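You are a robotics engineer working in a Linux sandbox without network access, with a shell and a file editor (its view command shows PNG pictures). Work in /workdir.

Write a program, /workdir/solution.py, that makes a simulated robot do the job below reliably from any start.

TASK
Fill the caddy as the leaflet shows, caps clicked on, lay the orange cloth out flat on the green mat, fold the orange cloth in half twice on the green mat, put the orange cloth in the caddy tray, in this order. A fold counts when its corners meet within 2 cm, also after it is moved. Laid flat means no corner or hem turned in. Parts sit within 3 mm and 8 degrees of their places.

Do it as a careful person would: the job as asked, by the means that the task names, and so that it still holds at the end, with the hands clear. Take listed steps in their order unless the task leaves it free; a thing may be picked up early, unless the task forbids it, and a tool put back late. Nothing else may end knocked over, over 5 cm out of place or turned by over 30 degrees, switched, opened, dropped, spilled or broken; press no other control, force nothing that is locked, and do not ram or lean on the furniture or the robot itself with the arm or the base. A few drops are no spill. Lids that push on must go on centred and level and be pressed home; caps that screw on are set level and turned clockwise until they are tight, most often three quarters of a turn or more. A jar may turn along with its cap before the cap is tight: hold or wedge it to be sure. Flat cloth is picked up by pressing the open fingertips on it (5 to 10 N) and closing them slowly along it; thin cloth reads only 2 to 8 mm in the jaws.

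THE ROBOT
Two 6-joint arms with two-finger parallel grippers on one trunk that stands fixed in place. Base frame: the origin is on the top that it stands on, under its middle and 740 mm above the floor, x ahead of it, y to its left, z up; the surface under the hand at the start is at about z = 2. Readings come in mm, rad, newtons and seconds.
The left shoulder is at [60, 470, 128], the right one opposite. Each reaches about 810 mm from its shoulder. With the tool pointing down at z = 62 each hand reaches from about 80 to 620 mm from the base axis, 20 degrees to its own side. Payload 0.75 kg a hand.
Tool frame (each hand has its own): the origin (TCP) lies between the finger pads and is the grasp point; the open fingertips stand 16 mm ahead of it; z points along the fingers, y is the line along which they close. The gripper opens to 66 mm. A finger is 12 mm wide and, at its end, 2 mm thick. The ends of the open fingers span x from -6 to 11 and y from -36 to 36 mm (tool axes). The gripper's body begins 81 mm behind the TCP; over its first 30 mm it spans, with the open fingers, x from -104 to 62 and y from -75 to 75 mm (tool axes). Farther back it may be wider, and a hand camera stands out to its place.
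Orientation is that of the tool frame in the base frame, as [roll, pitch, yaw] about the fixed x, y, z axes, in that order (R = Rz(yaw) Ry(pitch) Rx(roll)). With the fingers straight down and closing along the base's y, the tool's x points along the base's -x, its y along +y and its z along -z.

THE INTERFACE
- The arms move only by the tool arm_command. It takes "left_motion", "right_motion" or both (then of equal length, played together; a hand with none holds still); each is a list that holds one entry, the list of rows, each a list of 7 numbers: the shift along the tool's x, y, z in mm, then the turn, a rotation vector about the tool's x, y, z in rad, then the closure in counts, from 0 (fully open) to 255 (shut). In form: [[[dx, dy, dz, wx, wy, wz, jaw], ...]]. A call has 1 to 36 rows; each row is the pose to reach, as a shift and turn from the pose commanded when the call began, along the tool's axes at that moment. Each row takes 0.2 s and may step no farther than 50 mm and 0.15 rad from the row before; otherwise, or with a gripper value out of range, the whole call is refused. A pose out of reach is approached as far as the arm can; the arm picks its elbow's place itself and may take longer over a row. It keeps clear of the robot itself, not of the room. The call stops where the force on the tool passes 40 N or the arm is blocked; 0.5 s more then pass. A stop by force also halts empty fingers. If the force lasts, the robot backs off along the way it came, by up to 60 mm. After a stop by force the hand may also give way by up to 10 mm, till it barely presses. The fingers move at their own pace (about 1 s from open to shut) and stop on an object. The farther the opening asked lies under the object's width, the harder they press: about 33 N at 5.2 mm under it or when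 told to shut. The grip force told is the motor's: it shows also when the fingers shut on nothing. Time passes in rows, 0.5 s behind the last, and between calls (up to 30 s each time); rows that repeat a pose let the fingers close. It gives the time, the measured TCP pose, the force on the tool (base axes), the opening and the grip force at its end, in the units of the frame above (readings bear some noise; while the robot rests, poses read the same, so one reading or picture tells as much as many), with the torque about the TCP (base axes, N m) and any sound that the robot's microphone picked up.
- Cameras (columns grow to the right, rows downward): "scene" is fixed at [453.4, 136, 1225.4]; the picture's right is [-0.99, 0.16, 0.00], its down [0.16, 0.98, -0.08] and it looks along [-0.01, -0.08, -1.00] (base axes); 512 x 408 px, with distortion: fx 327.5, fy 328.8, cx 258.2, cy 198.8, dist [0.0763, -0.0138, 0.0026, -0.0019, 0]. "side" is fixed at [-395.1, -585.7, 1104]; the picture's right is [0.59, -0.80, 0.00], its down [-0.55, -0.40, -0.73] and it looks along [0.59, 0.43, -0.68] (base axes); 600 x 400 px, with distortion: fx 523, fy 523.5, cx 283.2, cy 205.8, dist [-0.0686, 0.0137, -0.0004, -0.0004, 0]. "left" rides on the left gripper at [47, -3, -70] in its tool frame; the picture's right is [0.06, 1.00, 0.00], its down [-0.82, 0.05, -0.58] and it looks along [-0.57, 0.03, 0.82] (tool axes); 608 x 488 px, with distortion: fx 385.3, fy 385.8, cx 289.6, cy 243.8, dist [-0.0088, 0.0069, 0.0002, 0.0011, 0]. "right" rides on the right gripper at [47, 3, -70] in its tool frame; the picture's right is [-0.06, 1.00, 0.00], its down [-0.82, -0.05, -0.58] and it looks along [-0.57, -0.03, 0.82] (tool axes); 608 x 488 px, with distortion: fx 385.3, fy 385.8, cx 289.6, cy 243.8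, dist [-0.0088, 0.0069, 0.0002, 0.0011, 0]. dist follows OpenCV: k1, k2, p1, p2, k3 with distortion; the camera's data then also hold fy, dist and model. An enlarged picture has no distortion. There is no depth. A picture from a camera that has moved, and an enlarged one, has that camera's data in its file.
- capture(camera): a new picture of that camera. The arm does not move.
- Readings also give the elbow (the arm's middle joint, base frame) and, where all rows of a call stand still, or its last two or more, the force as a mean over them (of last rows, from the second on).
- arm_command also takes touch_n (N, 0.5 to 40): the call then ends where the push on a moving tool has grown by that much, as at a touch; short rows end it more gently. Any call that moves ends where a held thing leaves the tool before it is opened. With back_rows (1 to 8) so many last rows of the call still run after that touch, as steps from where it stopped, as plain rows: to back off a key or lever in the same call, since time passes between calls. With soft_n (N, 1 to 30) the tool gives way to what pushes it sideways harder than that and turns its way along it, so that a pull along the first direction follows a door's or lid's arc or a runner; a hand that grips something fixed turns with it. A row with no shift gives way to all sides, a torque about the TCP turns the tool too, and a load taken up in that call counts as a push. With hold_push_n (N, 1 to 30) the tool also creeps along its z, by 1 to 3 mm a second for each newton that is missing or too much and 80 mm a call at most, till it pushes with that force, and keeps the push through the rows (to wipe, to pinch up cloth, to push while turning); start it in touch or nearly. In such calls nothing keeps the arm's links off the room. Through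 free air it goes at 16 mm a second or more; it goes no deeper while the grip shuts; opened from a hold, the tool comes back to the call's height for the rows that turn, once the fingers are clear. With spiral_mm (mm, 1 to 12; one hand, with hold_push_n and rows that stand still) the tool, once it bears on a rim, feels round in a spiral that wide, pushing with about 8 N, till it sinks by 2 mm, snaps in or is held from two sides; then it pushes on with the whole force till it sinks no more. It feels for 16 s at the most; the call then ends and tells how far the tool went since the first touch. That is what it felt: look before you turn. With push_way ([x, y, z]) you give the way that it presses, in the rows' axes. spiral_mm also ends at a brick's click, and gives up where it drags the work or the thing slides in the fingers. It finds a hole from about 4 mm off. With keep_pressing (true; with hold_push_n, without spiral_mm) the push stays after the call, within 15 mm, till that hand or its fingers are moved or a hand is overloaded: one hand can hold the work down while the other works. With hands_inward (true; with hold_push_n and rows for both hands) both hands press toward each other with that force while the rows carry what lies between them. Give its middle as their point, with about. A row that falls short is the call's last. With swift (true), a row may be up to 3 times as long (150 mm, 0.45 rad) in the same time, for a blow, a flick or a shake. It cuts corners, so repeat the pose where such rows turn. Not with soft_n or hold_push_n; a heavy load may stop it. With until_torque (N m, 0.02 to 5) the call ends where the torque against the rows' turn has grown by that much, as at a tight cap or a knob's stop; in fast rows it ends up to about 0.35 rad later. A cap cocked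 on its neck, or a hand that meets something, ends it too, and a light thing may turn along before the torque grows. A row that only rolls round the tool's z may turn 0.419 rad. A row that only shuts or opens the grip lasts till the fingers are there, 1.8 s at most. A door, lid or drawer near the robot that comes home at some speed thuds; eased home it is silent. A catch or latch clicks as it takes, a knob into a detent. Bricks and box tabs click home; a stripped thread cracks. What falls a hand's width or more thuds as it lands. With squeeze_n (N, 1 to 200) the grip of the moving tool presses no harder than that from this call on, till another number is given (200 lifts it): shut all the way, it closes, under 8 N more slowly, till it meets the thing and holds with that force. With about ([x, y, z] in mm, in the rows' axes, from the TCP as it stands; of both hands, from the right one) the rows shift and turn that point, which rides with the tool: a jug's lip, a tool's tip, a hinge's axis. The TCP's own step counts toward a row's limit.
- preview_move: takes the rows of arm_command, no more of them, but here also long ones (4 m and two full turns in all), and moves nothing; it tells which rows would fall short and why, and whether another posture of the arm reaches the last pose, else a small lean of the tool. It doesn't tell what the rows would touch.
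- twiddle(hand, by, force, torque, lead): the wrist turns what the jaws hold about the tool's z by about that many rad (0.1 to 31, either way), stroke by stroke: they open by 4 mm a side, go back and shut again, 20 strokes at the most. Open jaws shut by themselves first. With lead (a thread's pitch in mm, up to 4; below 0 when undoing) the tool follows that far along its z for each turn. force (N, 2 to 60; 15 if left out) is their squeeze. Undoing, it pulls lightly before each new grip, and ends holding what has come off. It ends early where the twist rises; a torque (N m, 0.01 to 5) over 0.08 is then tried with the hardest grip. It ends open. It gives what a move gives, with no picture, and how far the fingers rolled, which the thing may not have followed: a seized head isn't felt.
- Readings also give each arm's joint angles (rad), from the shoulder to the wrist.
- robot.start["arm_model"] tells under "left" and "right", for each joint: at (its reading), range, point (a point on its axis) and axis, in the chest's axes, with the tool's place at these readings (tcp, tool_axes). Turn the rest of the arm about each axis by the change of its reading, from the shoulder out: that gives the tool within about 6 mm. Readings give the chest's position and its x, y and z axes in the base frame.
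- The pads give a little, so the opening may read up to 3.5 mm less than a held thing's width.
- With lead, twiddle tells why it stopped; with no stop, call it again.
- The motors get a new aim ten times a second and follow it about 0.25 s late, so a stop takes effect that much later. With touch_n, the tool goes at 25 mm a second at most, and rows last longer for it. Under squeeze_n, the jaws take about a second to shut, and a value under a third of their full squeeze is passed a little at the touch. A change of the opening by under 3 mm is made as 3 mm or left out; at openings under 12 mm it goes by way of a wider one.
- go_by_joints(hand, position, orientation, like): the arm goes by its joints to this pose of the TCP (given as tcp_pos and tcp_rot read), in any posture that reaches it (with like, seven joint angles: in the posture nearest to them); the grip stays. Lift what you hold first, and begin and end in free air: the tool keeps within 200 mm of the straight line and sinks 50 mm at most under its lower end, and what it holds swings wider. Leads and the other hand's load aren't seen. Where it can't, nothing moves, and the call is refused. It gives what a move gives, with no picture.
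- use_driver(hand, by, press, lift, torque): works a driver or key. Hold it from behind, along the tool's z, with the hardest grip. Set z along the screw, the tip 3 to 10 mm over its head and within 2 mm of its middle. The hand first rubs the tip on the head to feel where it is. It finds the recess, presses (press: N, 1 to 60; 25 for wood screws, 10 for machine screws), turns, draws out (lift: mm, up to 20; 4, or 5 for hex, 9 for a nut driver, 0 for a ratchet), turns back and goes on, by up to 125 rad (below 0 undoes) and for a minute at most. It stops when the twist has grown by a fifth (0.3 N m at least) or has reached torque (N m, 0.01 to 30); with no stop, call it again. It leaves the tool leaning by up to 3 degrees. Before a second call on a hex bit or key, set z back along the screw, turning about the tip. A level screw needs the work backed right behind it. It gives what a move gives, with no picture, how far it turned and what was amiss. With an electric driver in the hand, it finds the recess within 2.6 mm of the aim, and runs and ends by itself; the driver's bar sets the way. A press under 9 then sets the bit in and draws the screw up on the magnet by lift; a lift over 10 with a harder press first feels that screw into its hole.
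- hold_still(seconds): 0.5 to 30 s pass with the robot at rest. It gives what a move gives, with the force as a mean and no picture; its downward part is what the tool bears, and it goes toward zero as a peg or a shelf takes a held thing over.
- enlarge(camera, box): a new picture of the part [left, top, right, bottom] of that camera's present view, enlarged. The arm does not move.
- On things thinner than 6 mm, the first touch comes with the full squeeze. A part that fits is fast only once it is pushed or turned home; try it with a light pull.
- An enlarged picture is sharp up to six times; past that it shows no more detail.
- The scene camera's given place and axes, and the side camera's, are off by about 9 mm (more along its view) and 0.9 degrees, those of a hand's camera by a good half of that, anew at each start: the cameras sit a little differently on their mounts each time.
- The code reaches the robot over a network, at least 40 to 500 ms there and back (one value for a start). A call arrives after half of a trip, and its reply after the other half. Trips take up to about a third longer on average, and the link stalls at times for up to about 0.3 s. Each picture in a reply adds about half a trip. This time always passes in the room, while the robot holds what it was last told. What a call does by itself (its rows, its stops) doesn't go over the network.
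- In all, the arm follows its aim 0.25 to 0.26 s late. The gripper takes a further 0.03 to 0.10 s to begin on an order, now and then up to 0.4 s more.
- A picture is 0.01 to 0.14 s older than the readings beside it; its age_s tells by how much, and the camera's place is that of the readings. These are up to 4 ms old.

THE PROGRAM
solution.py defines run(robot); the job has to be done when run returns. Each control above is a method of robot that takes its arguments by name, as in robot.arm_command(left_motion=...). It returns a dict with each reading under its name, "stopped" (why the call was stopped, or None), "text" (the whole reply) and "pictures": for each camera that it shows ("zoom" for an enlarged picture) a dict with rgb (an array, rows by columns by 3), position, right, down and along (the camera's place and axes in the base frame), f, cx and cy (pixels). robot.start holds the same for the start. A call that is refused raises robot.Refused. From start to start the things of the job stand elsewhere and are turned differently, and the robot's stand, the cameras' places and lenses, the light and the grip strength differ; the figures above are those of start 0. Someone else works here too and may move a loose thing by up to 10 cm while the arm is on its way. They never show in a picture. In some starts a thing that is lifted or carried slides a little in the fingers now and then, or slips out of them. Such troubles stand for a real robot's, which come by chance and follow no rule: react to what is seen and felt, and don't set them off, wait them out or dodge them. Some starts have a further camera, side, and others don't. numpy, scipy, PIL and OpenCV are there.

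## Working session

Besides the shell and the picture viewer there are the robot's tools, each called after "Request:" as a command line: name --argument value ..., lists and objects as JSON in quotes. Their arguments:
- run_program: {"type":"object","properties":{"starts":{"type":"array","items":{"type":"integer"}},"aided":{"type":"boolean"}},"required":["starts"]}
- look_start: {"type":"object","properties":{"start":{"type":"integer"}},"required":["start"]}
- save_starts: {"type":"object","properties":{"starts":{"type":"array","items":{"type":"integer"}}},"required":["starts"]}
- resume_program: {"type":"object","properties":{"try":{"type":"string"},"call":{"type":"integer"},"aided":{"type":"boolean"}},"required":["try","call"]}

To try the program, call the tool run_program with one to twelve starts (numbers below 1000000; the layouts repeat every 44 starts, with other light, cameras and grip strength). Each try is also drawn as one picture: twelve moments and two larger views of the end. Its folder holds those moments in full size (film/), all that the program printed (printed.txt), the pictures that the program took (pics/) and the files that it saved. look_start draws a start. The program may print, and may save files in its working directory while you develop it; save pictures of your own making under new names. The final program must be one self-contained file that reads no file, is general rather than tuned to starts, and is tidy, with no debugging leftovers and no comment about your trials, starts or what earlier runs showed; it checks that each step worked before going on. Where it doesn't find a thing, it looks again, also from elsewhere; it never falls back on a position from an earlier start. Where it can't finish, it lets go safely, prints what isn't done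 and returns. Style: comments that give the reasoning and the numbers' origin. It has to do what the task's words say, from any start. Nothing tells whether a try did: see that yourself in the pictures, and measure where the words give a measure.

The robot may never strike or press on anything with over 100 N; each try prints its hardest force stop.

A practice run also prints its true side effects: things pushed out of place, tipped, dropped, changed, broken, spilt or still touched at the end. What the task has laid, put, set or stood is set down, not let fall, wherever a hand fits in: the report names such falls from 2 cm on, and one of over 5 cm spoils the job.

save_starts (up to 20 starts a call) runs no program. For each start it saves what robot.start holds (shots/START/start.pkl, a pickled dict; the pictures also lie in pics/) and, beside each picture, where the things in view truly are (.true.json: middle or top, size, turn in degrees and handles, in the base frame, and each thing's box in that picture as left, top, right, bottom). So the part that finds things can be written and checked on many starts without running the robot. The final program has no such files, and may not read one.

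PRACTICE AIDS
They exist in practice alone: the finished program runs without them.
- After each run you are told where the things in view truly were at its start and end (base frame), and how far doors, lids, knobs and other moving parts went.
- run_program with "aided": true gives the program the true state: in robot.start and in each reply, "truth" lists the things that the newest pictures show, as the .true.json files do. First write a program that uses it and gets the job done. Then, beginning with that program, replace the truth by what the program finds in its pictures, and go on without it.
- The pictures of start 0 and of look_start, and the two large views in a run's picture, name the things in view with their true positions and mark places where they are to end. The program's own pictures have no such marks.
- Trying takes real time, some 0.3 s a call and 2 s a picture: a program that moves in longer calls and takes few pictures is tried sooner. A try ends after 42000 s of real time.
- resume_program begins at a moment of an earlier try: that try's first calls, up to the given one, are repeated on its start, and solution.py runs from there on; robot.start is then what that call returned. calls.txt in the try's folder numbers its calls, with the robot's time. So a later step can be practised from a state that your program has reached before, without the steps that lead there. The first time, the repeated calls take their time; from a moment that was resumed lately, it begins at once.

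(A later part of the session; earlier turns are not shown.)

```bash
cd /workdir; ls; wc -l src/*.py x*.py; cat mk.sh last.sh
```

```text
base.py
cal.pkl
cal2.pkl
col.py
e1.py
e2.py
e3.py
fit0.py
fit1.py
fit2.py
fit3.py
fit4.py
fit5.py
fit6.py
last.sh
mk.sh
mont.py
off.py
pics
plan.py
reach.py
runs
shots
smoke.py
solution.py
src
start0
summ.py
t1.py
t2.py
t3.py
t4.py
t5.py
t6.py
t7.py
tips.py
v
x1.py
x10.py
x11.py
x2.py
x3.py
x4.py
x5.py
x5lib.py
x6.py
x7.py
x8.py
x9.py
  289 src/a_core.py
  334 src/b_sight.py
  252 src/c_rig.py
   77 src/dev.py
  259 src/e_cloth.py
    5 x1.py
   11 x10.py
   16 x11.py
   26 x2.py
   49 x3.py
   53 x4.py
   42 x5.py
   51 x5lib.py
   20 x6.py
   14 x7.py
    9 x8.py
   19 x9.py
 1526 total
#!/bin/bash
# usage: mk.sh xN.py  -> solution.py (dev build)
cat src/[a-z]_*.py src/dev.py "$@" > solution.py && python3 -c "import ast;ast.parse(open('solution.py').read())"
#!/bin/bash
d=$(ls -d runs/* | tail -1); echo $d; grep -E "${1:-CLOTH|TEXT|Error|Setback|SOUND}" $d/out.txt | cut -c1-200; ls $d/pics/*.png | xargs -n1 basename | tr '\n' ' '
```

```bash
cd /workdir; cat src/a_core.py
```

```text
import copy

import cv2
import numpy as np
from scipy.ndimage import binary_fill_holes, distance_transform_edt, map_coordinates
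from scipy.optimize import least_squares
from scipy.spatial.transform import Rotation

# ---------------------------------------------------------------------------
# Geometry.  Lengths are mm and angles rad; a pose is (position, axes as columns).
# ---------------------------------------------------------------------------

X, Y, Z = np.eye(3)


class Trouble(Exception):
    """A step could not be done, and trying on would not help."""


class Setback(Trouble):
    """An attempt went wrong, and another may go better."""


def turn(vector):
    return cv2.Rodrigues(np.asarray(vector, float))[0]


def turn_of(axes):
    return Rotation.from_matrix(axes).as_rotvec()


def unit(vector):
    vector = np.asarray(vector, float)
    return vector / (np.linalg.norm(vector, axis=-1, keepdims=True) + 1e-12)


def length(vector):
    return np.linalg.norm(vector, axis=-1)


def wrap(angle):
    return (angle + np.pi) % (2 * np.pi) - np.pi


def level(angle):
    """The level unit vector with this bearing."""
    return np.array([np.cos(angle), np.sin(angle), 0.0])


def bearing(vector):
    return np.arctan2(vector[1], vector[0])


def at_height(point, z):
    return np.array([point[0], point[1], z], float)


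def tool_axes(heading, lean=0.0, spin=0.0):
    """Fingers down, then leant to point along the heading, then rolled about themselves."""
    return turn(Z * heading) @ turn(-Y * lean) @ np.diag([-1.0, 1.0, -1.0]) @ turn(Z * spin)


def between(first, last, share):
    return (first[0] + share * (last[0] - first[0]),
            first[1] @ turn(share * turn_of(first[1].T @ last[1])))


class Camera:
    """A picture with the lens and the pose that it was taken with."""

    def __init__(self, picture):
        self.rgb = picture.get("rgb")
        self.position = np.array(picture["position"], float)
        u, _, vt = np.linalg.svd(np.array([picture[k] for k in ("right", "down", "along")], float).T)
        self.axes = u @ vt
        self.focus = np.array([picture["f"], picture.get("fy", picture["f"])], float)
        self.middle = np.array([picture["cx"], picture["cy"]], float)
        self.dist = np.array(picture.get("dist", [0] * 5), float)

    def placed(self, position, axes):
        other = copy.copy(self)
        other.position, other.axes = position, axes
        return other

    def nudged(self, change):
        return self.placed(self.position + change[:3], turn(change[3:6]) @ self.axes)

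    def depth(self, points):
        return (np.asarray(points) - self.position) @ self.axes[:, 2]

    def project(self, points):
        local = (np.asarray(points, float) - self.position) @ self.axes
        # The lens model holds only near the picture, so what lies far outside is pinned there.
        x, y = (np.clip(local[..., k] / np.maximum(local[..., 2], 1e-3), -1.5, 1.5) for k in (0, 1))
        k1, k2, p1, p2, k3 = self.dist
        r2 = x * x + y * y
        gain = 1 + r2 * (k1 + r2 * (k2 + r2 * k3))
        bent = np.stack([x * gain + 2 * p1 * x * y + p2 * (r2 + 2 * x * x),
                         y * gain + p1 * (r2 + 2 * y * y) + 2 * p2 * x * y], -1)
        return bent * self.focus + self.middle

    def sees(self, points, margin=3):
        pixels = self.project(points)
        size = np.array(self.rgb.shape[1::-1])
        return (self.depth(points) > 20) & np.all((pixels >= margin) & (pixels <= size - 1 - margin), -1)

    def rays(self, pixels):
        matrix = np.array([[self.focus[0], 0, self.middle[0]], [0, self.focus[1], self.middle[1]], [0, 0, 1]])
        pixels = np.asarray(pixels, float)
        flat = cv2.undistortPoints(pixels.reshape(-1, 1, 2), matrix, self.dist).reshape(-1, 2)
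        return (np.c_[flat, np.ones(len(flat))] @ self.axes.T).reshape(pixels.shape[:-1] + (3,))

    def on_plane(self, pixels, z):
        rays = self.rays(pixels)
        return self.position + rays * ((z - self.position[2]) / rays[..., 2])[..., None]


def sample(image, pixels, order=1):
    return map_coordinates(image, [pixels[..., 1], pixels[..., 0]], order=order, mode="nearest")


# ---------------------------------------------------------------------------
# One arm: its kinematics, and how the truth and the command differ from its readings.
# ---------------------------------------------------------------------------

# Shoulder to elbow, elbow to wrist, wrist to TCP, the upper arm's kink and the joints' ranges,
# all from robot.start["arm_model"].  Joints: waist, shoulder, elbow, roll, pitch, roll.
UPPER_ARM, FOREARM, WRIST, KINK = 305.9, 300.0, 199.7, 0.1956
LOWEST = np.array([-3.0, -1.78, 0.20, -3.0, -1.78, -3.0])
HIGHEST = np.array([3.0, 1.19, 3.05, 3.0, 2.15, 3.0])
FLANGE = np.array([[0, 0, 1], [0, 1, 0], [-1, 0, 0.0]])
# A soft joint stops short of its command: by its give times the arm's weight on it (rad per
# kg m) and by its friction (rad).  Both are first guesses; Arm.learn() refines them.
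GIVE = np.array([0, -0.018, -0.027, -0.3, 0, 0])
FRICTION = np.array([0.005, 0.010, 0.0105, 0.0035, 0.006, 0.007])
# How far each error of an arm is to be expected from zero.  The task's text gives "some
# millimetres and 2 to 6 degrees" at the tool, and 5 mm and half a degree for a hand's camera.
ERROR_SPREAD = np.r_[0.015, [0.03] * 5,     # the joints' zeros
                     0.05, 0.05, 0.1, 0.1,  # bending under weight, shoulder to wrist pitch
                     4, 4, 4, 0.01, 0.01,   # the foot's place and tilt
                     [3.5] * 3, [0.006] * 3]  # the camera on its mount


class Arm:
    def __init__(self, name, start):
        self.name = name
        self.shoulder = np.array(start["arm_model"][name]["point"][1], float) + [0, 0, start["chest position"][2]]
        self.errors = np.zeros(len(ERROR_SPREAD))
        # The left arm is the right one's mirror image, so three of its joints count backwards.
        self.signs = np.array([-1, 1, 1, -1, 1, -1]) if name == "left" else np.ones(6)
        self.jaw = 0
        self.read(start)
        self.way = np.zeros(6)
        self.lead = np.array([-FRICTION, 0 * FRICTION, FRICTION])
        self.goal = self.q
        self.aim = self.forward(self.q + GIVE * self.weight(self.q))
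        self.aim_known = False
        self.target = None
        # The camera's mount as the task's text gives it: pitched by 35 degrees, rolled by 0.06 rad.
        roll = turn(Z * (-0.06 if name == "left" else 0.06))
        self.mount = (roll @ [47.0, 0, -70.0], roll @ turn(-Y * np.radians(35)) @ turn(Z * np.pi / 2))
        self.lens = Camera(start["pictures"][name])
        self.sightings, self.tips = [], None

    def read(self, reply):
        self.reading = (np.array(reply[self.name + "_tcp_pos"], float),
                        Rotation.from_euler("xyz", reply[self.name + "_tcp_rot"]).as_matrix())
        self.q = np.array(reply[self.name + "_joint angles"])[[0, 1, 3, 4, 5, 6]] * self.signs
        self.width = reply[self.name + "_width"]
        self.force = np.array(reply[self.name + "_wrist_force"], float)

    def links(self, q):
        """The tool's pose, and each joint's axis and a point on it."""
        waist = turn(Z * q[0])
        upper = waist @ turn(Y * (q[1] + KINK - np.pi / 2))
        fore = upper @ turn(Y * (q[2] - KINK))
        rolled = fore @ turn(X * q[3])
        hand = rolled @ turn(Y * q[4]) @ turn(X * q[5])
        elbow = self.shoulder + UPPER_ARM * upper[:, 0]
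        wrist = elbow + FOREARM * fore[:, 0]
        return ((wrist + WRIST * hand[:, 0], hand @ FLANGE),
                np.array([Z, waist[:, 1], waist[:, 1], fore[:, 0], rolled[:, 1], hand[:, 0]]),
                np.array([self.shoulder, self.shoulder, elbow, wrist, wrist, wrist]))

    def forward(self, q):
        return self.links(q)[0]

    def inverse(self, pose, near=None):
        """The joints for a pose, with the wrist the way nearest to `near`; None out of reach."""
        position, axes = pose
        wrist = position - WRIST * axes[:, 2] - self.shoulder
        cosine = (wrist @ wrist - UPPER_ARM ** 2 - FOREARM ** 2) / (2 * UPPER_ARM * FOREARM)
        if abs(cosine) > 1:
            return None
        bend = np.arccos(cosine)
        rise = (np.arctan2(wrist[2], np.hypot(wrist[0], wrist[1]))
                + np.arctan2(FOREARM * np.sin(bend), UPPER_ARM + FOREARM * np.cos(bend)))
        m = (turn(Z * bearing(wrist)) @ turn(Y * (bend - rise))).T @ axes @ FLANGE.T
        first, last = np.arctan2(m[1, 0], -m[2, 0]), np.arctan2(m[0, 1], m[0, 2])
        pitch = np.arccos(np.clip(m[0, 0], -1, 1))
        ways = np.array([[first, pitch, last], [wrap(first + np.pi), -pitch, wrap(last + np.pi)]])
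        apart = np.abs(ways[:, 0]) if near is None else length(ways - near[3:])
        return np.r_[bearing(wrist), np.pi / 2 - rise - KINK, bend + KINK, ways[np.argmin(apart)]]

    def weight(self, q):
        """The arm's weight as a moment about each joint (kg m), from rough masses of its links."""
        (position, axes), joint_axes, points = self.links(q)
        centres = np.array([(points[1] + points[2]) / 2, (points[2] + points[3]) / 2, points[3],
                            position - 90 * axes[:, 2]])
        masses = np.array([1.0, 0.9, 0.3, 0.8]) * (np.array([2, 3, 5, 6]) > np.arange(6)[:, None])
        arms = masses @ centres - masses.sum(1)[:, None] * points
        return (arms[:, 0] * joint_axes[:, 1] - arms[:, 1] * joint_axes[:, 0]) / 1000

    def joint_errors(self, q):
        return self.errors[:6] + np.r_[0, self.errors[6:10], 0] * self.weight(q)

    def truly(self, q):
        """Where the tool truly is when the joints read q."""
        position, axes = self.forward(q + self.joint_errors(q))
        tilt = turn([self.errors[13], self.errors[14], 0])
        return self.shoulder + self.errors[10:13] + tilt @ (position - self.shoulder), tilt @ axes

    def joints_for(self, pose, near=None):
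        """What the joints have to read for the tool to be truly at this pose; None out of reach."""
        tilt = turn([self.errors[13], self.errors[14], 0]).T
        true_q = self.inverse((self.shoulder + tilt @ (pose[0] - self.shoulder - self.errors[10:13]),
                               tilt @ pose[1]), near)
        if true_q is None:
            return None
        q = true_q - self.joint_errors(true_q - self.errors[:6])
        return q if np.all((q > LOWEST) & (q < HIGHEST)) else None

    def reaches(self, pose, elbow=0.45):
        """Whether the pose can be had with the elbow bent at least so far; a straight arm is weak."""
        q = self.joints_for(pose)
        return q is not None and q[2] > elbow

    def read_camera(self, camera):
        """A picture's own pose is free of the readings' noise, so it gives the joints best."""
        axes = camera.axes @ self.mount[1].T
        q = self.inverse((camera.position - axes @ self.mount[0], axes), self.q)
        if q is not None and np.abs(q - self.q).max() < 0.1:
            self.q = q

    def true_mount(self, errors=None):
        errors = self.errors if errors is None else errors
        return self.mount[0] + errors[15:18], turn(errors[18:21]) @ self.mount[1]

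    def eye(self, pose):
        """The hand camera's pose when the tool is at this one."""
        offset, axes = self.true_mount()
        return pose[0] + pose[1] @ offset, pose[1] @ axes

    def eye_slopes(self, q):
        """How the hand camera shifts and turns with each of the arm's errors, as columns."""
        pose, joint_axes, points = self.links(q + self.joint_errors(q))
        eye, none = self.eye(pose)[0], np.zeros((3, 3))
        joints = np.c_[np.cross(joint_axes, eye - points), joint_axes].T
        tilts = np.c_[np.cross([X, Y], eye - self.shoulder), [X, Y]].T
        return np.c_[joints, (joints * self.weight(q))[:, 1:5], np.r_[np.eye(3), none], tilts,
                     np.r_[pose[1], none], np.r_[none, pose[1]]]

    @property
    def pose(self):
        return self.truly(self.q)

    def heading(self, point):
        return bearing(np.asarray(point)[:2] - self.shoulder[:2])

    def command_for(self, q):
        """The pose to command so that the joints go on to q, given the way that each goes."""
        change = q - self.goal
        self.way = np.where(np.abs(change) > 3e-4, np.sign(change), self.way)
        self.goal = np.where(np.abs(change) > 3e-4, q, self.goal)
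        self.aim_q = q + GIVE * self.weight(q) + self.lead[self.way.astype(int) + 1, np.arange(6)]
        return self.forward(self.aim_q)

    def learn(self, start_q):
        """After a free move: what is left to the goal corrects the command or the joints' leads."""
        short = self.goal - self.q
        if not self.aim_known:
            # Pressing shifts the command by an amount that isn't told, but doesn't turn it.
            self.aim = (self.aim[0] + self.reading[0] - self.forward(self.goal)[0], self.aim[1])
            self.aim_known = True
        elif np.abs(short).max() < 0.04:
            moved = np.abs(self.q - start_q) > 0.001
            self.lead[self.way.astype(int) + 1, np.arange(6)] += 0.6 * short * moved
            usual = np.outer([-1, 0, 1], FRICTION)
            self.lead = usual + np.clip(self.lead - usual, -0.015, 0.015)
```

```bash
cd /workdir; cat src/b_sight.py
```

```text
# ---------------------------------------------------------------------------
# Seeing: colours, the mat and the caddy as landmarks, and the arms' calibration on them.
# ---------------------------------------------------------------------------

# Sizes as measured in pictures.  The caddy's own x runs from its tray to its row of wells.
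MAT_HALF, MAT_TOP = np.array([175.0, 210.0]), 2.0
CADDY_HALF, CADDY_TOP, CADDY_FLOOR = np.array([131.0, 100.0]), 24.0, 4.0
TRAY_MIDDLE, TRAY_HALF = np.array([-31.0, 0.0, CADDY_FLOOR]), 96.0
WELLS = {1: (96.0, 68.0, 15.6), 2: (96.0, 14.0, 19.6), 3: (96.0, -34.0, 7.6), 4: (96.0, -72.0, 9.6)}
# The corner of each open fingertip that is nearest to the camera, in the tool's axes.
TIP_CORNERS = np.array([[8.0, -33.3, 16.0], [8.0, 33.3, 16.0]])
BRIGHTER, LESS_GREEN, LESS_SLATE = range(3)


def hsv(rgb):
    """Hue in degrees, saturation from 0 to 1 and value from 0 to 255, with the grain smoothed."""
    planes = cv2.cvtColor(cv2.GaussianBlur(rgb.astype(np.float32), (0, 0), 0.7), cv2.COLOR_RGB2HSV)
    return planes[..., 0], planes[..., 1], planes[..., 2]


def orange(rgb):
    hue, saturation, value = hsv(rgb)
    return (hue > 14) & (hue < 42) & (saturation > 0.45) & (value > 22)


def green(rgb):
    hue, saturation, value = hsv(rgb)
    return (hue > 105) & (hue < 168) & (saturation > 0.24) & (value > 45)


def foreign(rgb):
    """Whatever is bright but neither the mat's green nor the blue of table and caddy."""
    hue, saturation, value = hsv(rgb)
    odd = (value > 75) & ((hue < 100) | (hue > 250) | (saturation < 0.09))
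    return cv2.morphologyEx(odd.astype(np.uint8), cv2.MORPH_OPEN, np.ones((3, 3))) > 0


def grown(mask, pixels):
    return cv2.dilate(mask.astype(np.uint8), np.ones((2 * pixels + 1,) * 2, np.uint8)) > 0


def robot_mask(rgb):
    """The robot's fingers and links: near black, and reaching in from the picture's border."""
    smooth = cv2.GaussianBlur(rgb.astype(np.float32), (0, 0), 1.0)
    dark = (smooth.max(2) < 62) & (np.abs(smooth[..., 2] - smooth[..., 0]) < 12)
    labels = cv2.connectedComponents(cv2.morphologyEx(dark.astype(np.uint8), cv2.MORPH_OPEN, np.ones((7, 7))))[1]
    border = np.r_[labels[0], labels[-1], labels[:, 0], labels[:, -1]]
    return np.isin(labels, border[border > 0])


def straight_edge(first, last, outward, cue):
    """Rows of point, direction, outward normal and cue, one for every 6 mm of an edge."""
    first, last = np.array(first, float), np.array(last, float)
    count = int(length(last - first) / 6)
    points = first + (last - first) * ((np.arange(count) + 0.5) / count)[:, None]
    return np.c_[points, np.tile(np.r_[unit(last - first), outward, cue], (count, 1))]


def round_edge(centre, radius, cue):
    outward = np.array([level(angle) for angle in np.linspace(0, 2 * np.pi, 28, endpoint=False)])
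    return np.c_[centre + radius * outward, np.cross(Z, outward), outward, np.full(len(outward), cue)]


def sides(centre, half, inset):
    """A rectangle's sides, less its rounded corners, as (first, last, outward)."""
    for out, along in ((X, Y), (-X, Y), (Y, X), (-Y, X)):
        middle = centre + out * (np.abs(out[:2]) @ half)
        reach = along * (along[:2] @ half - inset)
        yield middle - reach, middle + reach, out


class Landmark:
    """A thing of known shape that lies on the table at place = (x, y, turn)."""

    def __init__(self, place):
        self.place = np.array(place, float)
        self.loose = 0.2

    @property
    def spread(self):
        """How far its true place may be from `place`."""
        return self.loose * np.array([1, 1, 1 / 200])

    @property
    def axes(self):
        return turn(Z * self.place[2])

    def world(self, points, place=None):
        place = self.place if place is None else place
        return np.asarray(points, float) @ turn(Z * place[2]).T + at_height(place, 0)

    def world_edges(self, rows, place=None):
        return np.c_[self.world(rows[:, :3], place), rows[:, 3:6] @ self.axes.T, rows[:, 6:9] @ self.axes.T, rows[:, 9]]

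    def own(self, points):
        return (np.asarray(points, float) - at_height(self.place, 0)) @ self.axes

    @staticmethod
    def outline(eye, half, top, cue):
        """Seen from outside, a side's outline is its foot; from inside, its top."""
        edges = []
        for first, last, out in sides(np.zeros(3), half, 12):
            rise = Z * top * ((eye - first) @ out < 0)
            edges.append(straight_edge(first + rise, last + rise, out, cue))
        return edges


class Mat(Landmark):
    def __init__(self, place, caddy):
        super().__init__(place)
        self.caddy = caddy

    def edges(self, eye):
        rows = np.vstack(self.outline(self.own(eye), MAT_HALF, MAT_TOP, LESS_GREEN))
        # The caddy hides an edge whose line of sight passes below its top.
        points = self.world(rows[:, :3])
        passing = self.caddy.own(points + (eye - points) * CADDY_TOP / eye[2])
        return rows[np.any(np.abs(passing[:, :2]) > CADDY_HALF + 3 + self.loose, 1)]


class Caddy(Landmark):
    def __init__(self, place):
        super().__init__(place)
        self.empty = set(WELLS)

    def well(self, number):
        return self.world(at_height(WELLS[number], CADDY_TOP))

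    def edges(self, eye):
        eye = self.own(eye)
        # The side next to the mat is left out: the mat's far stronger edge would be taken for it.
        edges = self.outline(eye, CADDY_HALF, CADDY_TOP, LESS_SLATE)[:3]
        edges += [round_edge(at_height(WELLS[n], CADDY_TOP), WELLS[n][2], BRIGHTER) for n in sorted(self.empty)]
        # A rim of the tray shows only against its own wall, which lies in shade.
        edges += [straight_edge(first, last, out, BRIGHTER)
                  for first, last, out in sides(at_height(TRAY_MIDDLE, CADDY_TOP), np.full(2, TRAY_HALF), 6)
                  if (eye - first) @ out < -17]
        return np.vstack(edges)


def cue_images(rgb):
    """One image for each kind of edge, each rising outward across such an edge by about 0.3."""
    r, g, b = np.moveaxis(cv2.GaussianBlur(rgb.astype(np.float32), (0, 0), 1.0), 2, 0)
    return np.array([(r + g + b) / 330, (b - g) / 60, (2 * g - r - b) / 60])


def edge_normals(camera, rows):
    pixels = camera.project(rows[:, :3])
    along = unit(camera.project(rows[:, :3] + 0.5 * rows[:, 3:6]) - pixels)
    normals = along[:, ::-1] * [-1, 1]
    outward = camera.project(rows[:, :3] + 0.5 * rows[:, 6:9]) - pixels
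    return pixels, normals * np.sign((outward * normals).sum(1))[:, None]


def find_edges(camera, cues, hidden, rows, reach):
    """For each edge row the steepest rise of its cue within `reach` pixels across it."""
    pixels, normals = edge_normals(camera, rows)
    steps = np.arange(-reach - 1, reach + 1.01, 0.5)
    spots = pixels[:, None] + steps[:, None] * normals[:, None]
    profiles = np.choose(rows[:, 9:10].astype(int), [sample(cue, spots) for cue in cues])
    covered = sample(hidden.astype(np.uint8), spots, 0)[:, 1:-1] > 0
    rises, steps = (profiles[:, 2:] - profiles[:, :-2]) * ~covered, steps[1:-1]
    best = np.argmax(np.sqrt(np.maximum(rises, 0)) * (1 - 0.5 * (steps / reach) ** 2), 1).clip(1, len(steps) - 2)
    before, peak, after = (rises[np.arange(len(best)), best + k] for k in (-1, 0, 1))
    shift = steps[best] + 0.5 * np.clip(0.5 * (before - after) / np.minimum(before - 2 * peak + after, -1e-6), -1, 1)
    shown = camera.sees(rows[:, :3]) & ~covered[:, len(steps) // 2]
    return shown, shown & (peak > 0.015) & (np.abs(shift) < reach - 0.5), pixels + shift[:, None] * normals, normals


def best_turn(camera, cues, hidden, rows, span):
    """The turn of the camera, up to `span` about each axis, that lays the edges best on the picture."""
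    slopes = np.array([[cv2.GaussianBlur(cv2.Sobel(cue, cv2.CV_32F, *d) * ~hidden, (0, 0), 3.0)
                        for d in ((1, 0), (0, 1))] for cue in cues])
    rows = rows[camera.sees(rows[:, :3], -60)][::2]
    if len(rows) == 0:
        return np.zeros(3)
    normals = edge_normals(camera, rows)[1]
    pans = np.arange(-span, span + 1e-6, 0.013)
    turns = np.array([(a, b, c) for a in pans for b in pans for c in np.arange(-span, span + 1e-6, 0.035)])
    turns[:, 2] -= turns[:, 2].mean()
    turned = np.einsum("tij,pi->tpj", Rotation.from_rotvec(turns).as_matrix(),
                       (rows[:, :3] - camera.position) @ camera.axes)
    pixels = camera.placed(np.zeros(3), np.eye(3)).project(turned).round().astype(int)
    inside = np.all((pixels >= 0) & (pixels < hidden.shape[::-1]), -1)
    column, row = np.moveaxis(pixels * inside[..., None], -1, 0)
    cue = rows[:, 9].astype(int)
    rise = slopes[cue, 0, row, column] * normals[:, 0] + slopes[cue, 1, row, column] * normals[:, 1]
    return camera.axes @ turns[np.argmax((rise.clip(-0.15, 0.15) * inside).sum(1))]


def slopes(function, values, steps):
    """The function's derivatives by each of its values, as columns."""
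    base = function(values)
    return np.array([(function(values + step * one) - base) / step for one, step in zip(np.eye(len(values)), steps)]).T


class Sighting:
    """A picture laid on the landmarks' edges, and what that tells of the camera's pose and their places.

    The camera may be turned by `span` and shifted by `slack` from where it is thought to be.
    """

    def __init__(self, camera, landmarks, span, slack):
        cues = cue_images(camera.rgb)
        hidden = grown(robot_mask(camera.rgb) | orange(camera.rgb), 5) | grown(foreign(camera.rgb), 3)
        own = [mark.edges(camera.position) for mark in landmarks]
        spread = np.r_[[slack] * 3, [span + 0.01] * 3, np.ravel([mark.spread for mark in landmarks])]

        def edges(change):
            return np.vstack([mark.world_edges(rows, mark.place + shift)
                              for mark, rows, shift in zip(landmarks, own, change[6:].reshape(-1, 3))])

        def misses(change):
            return ((camera.nudged(change).project(edges(change)[found, :3]) - pixels[found]) * normals[found]).sum(1)

        change = np.zeros(len(spread))
        if span > 0.015:
            change[3:6] = best_turn(camera, cues, hidden, edges(change), span)
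        for reach in (14, 10, 7, 4, 3) if span > 0.015 else (7, 4, 3):
            shown, found, pixels, normals = find_edges(camera.nudged(change), cues, hidden, edges(change), reach)
            # The weak pull toward what was expected settles whatever few edges leave open.
            change = least_squares(lambda c: np.r_[misses(c), c / spread], change, loss="soft_l1",
                                   f_scale=reach / 6, x_scale=spread).x
        found[found] = np.abs(misses(change)) < 1.0
        self.camera, self.change = camera.nudged(change), change
        self.places = np.ravel([mark.place for mark in landmarks]) + change[6:]
        self.count, self.share = found.sum(), found.sum() / max(1, shown.sum())
        self.good = self.count >= 50 and self.share >= 0.7
        self.debug = (edges(change), shown, found, pixels)
        if self.good:
            # The matches are boiled down to a few equations.  Neighbours err together, so each
            # counts as good to a pixel; and the arm's model fits any one pose to 0.3 mm and 1 mrad.
            rows = np.linalg.qr(np.c_[slopes(misses, change, spread * 1e-3), misses(change)], mode="r")[:-1]
            wobble = rows[:, :6] * np.repeat([0.3, 0.001], 3)
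            self.equations = np.linalg.solve(np.linalg.cholesky(np.eye(len(rows)) + wobble @ wobble.T), rows)


def find_tips(arm, pictures):
    """The open fingertips' corners in the picture; the brightest of several views hides the room."""
    image = np.max([cv2.GaussianBlur(rgb[..., 1].astype(np.float32), (0, 0), 0.8) for rgb in pictures], 0)
    lens = arm.lens.placed(*arm.mount)
    tips = []
    for corner, expected in zip(TIP_CORNERS, lens.project(TIP_CORNERS)):
        left, top = expected.round().astype(int) - 65
        window = image[top:top + 130, left:left + 130]
        dark, bright = np.percentile(window, [3, 70])
        labels = cv2.connectedComponents((window < dark + 0.4 * (bright - dark)).astype(np.uint8))[1]
        rows, columns = np.nonzero(labels == np.bincount(labels[-10:].ravel(), minlength=2)[1:].argmax() + 1)
        if len(rows) == 0:
            return None
        best = np.argmax(-np.sign(corner[1]) * columns - rows)
        tips.append([columns[best] + left, rows[best] + top])
    # The tips lie side by side and 66 mm apart, whatever the error of the mount.
    apart = np.diff(lens.on_plane(tips, TIP_CORNERS[0, 2]), axis=0)[0]
    return np.array(tips, float) if abs(apart[0]) < 2 and abs(apart[1] - 66) < 12 else None


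def calibrate(arms, landmarks, loose):
    """Fits the arms' errors to all their sightings, and the landmarks' places within `loose` mm."""
    size = len(ERROR_SPREAD)
    spread = np.r_[np.tile(ERROR_SPREAD, len(arms)), np.tile(loose * np.array([1, 1, 1 / 600]), len(landmarks))]
    expected = np.r_[np.zeros(size * len(arms)), np.ravel([mark.place for mark in landmarks])]
    for _ in range(6):
        places = np.ravel([mark.place for mark in landmarks])
        values = np.r_[np.ravel([arm.errors for arm in arms]), places]
        matrix, misses = [np.diag(1 / spread)], [(values - expected) / spread]
        for k, arm in enumerate(arms):
            for q, seen in arm.sightings:
                position, axes = arm.eye(arm.truly(q))
                miss = seen.equations @ np.r_[position - seen.camera.position, turn_of(axes @ seen.camera.axes.T),
                                              places - seen.places, 1]
                rows = np.zeros((len(miss), len(values)))
                rows[:, k * size:(k + 1) * size] = seen.equations[:, :6] @ arm.eye_slopes(q)
                rows[:, -len(places):] = seen.equations[:, 6:-1]
                # A picture that disagrees with the others has locked on wrong edges: it counts less.
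                weight = 1 / np.sqrt(1 + miss @ miss / 30)
                matrix.append(weight * rows)
                misses.append(weight * miss)
            if arm.tips is not None:
                def tip_misses(errors):
                    return (arm.lens.placed(*arm.true_mount(errors)).project(TIP_CORNERS) - arm.tips).ravel() / 2

                rows = np.zeros((4, len(values)))
                rows[:, k * size:(k + 1) * size] = slopes(tip_misses, arm.errors, ERROR_SPREAD * 1e-3)
                matrix.append(rows)
                misses.append(tip_misses(arm.errors))
        values = values - spread * np.linalg.lstsq(np.vstack(matrix) * spread, np.concatenate(misses), rcond=None)[0]
        for k, arm in enumerate(arms):
            arm.errors = values[k * size:(k + 1) * size]
        for mark, place in zip(landmarks, values[-len(places):].reshape(-1, 3)):
            mark.place = place


def plan_view(camera, image, place, half, cell, z):
    """An image as it lies on the plane at height z around a place; rows go along its x."""
    x, y = (np.arange(-h, h + cell / 2, cell) for h in half)
    points = Landmark(place).world(np.stack(np.broadcast_arrays(x[:, None], y[None], z), -1))
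    return sample(image.astype(np.float32), camera.project(points)) * camera.sees(points, 0), points


def find_rectangle(camera, evidence, half, z):
    """The place on the table where a rectangle of this size covers the most evidence, and its mean."""
    best = (-1.0, None)
    for angle in np.arange(-0.2, 0.201, 0.02):
        view, points = plan_view(camera, evidence, (400, 0, angle), (400, 700), 3.0, z)
        inner = cv2.blur(view, tuple(int(h * 2 / 3) for h in half[::-1]), borderType=cv2.BORDER_CONSTANT)
        cell = np.unravel_index(np.argmax(inner), inner.shape)
        if inner[cell] > best[0]:
            best = (inner[cell], np.r_[points[cell][:2], angle])
    return best


def blue(rgb):
    """The table or the caddy."""
    hue, saturation, value = hsv(rgb)
    return (hue > 185) & (hue < 245) & (saturation > 0.08) & (value > 40)


def find_mat(camera, caddy):
    share, place = find_rectangle(camera, 1.0 * green(camera.rgb) - blue(camera.rgb), MAT_HALF, MAT_TOP)
    return Mat(place, caddy) if share > 0.1 else None


def find_caddy(camera):
    """The caddy is a darker, redder blue than the table."""
    hue, _, value = hsv(camera.rgb)
    bluish = blue(camera.rgb) & ~grown(robot_mask(camera.rgb), 2)
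    if bluish.sum() < 500:
        return None
    slate = bluish & (hue > 211) & (value < 0.75 * np.percentile(value[bluish], 85))
    share, place = find_rectangle(camera, 2.0 * slate - bluish - green(camera.rgb), CADDY_HALF, CADDY_TOP / 2)
    return Caddy(place) if share > 0.3 else None
```

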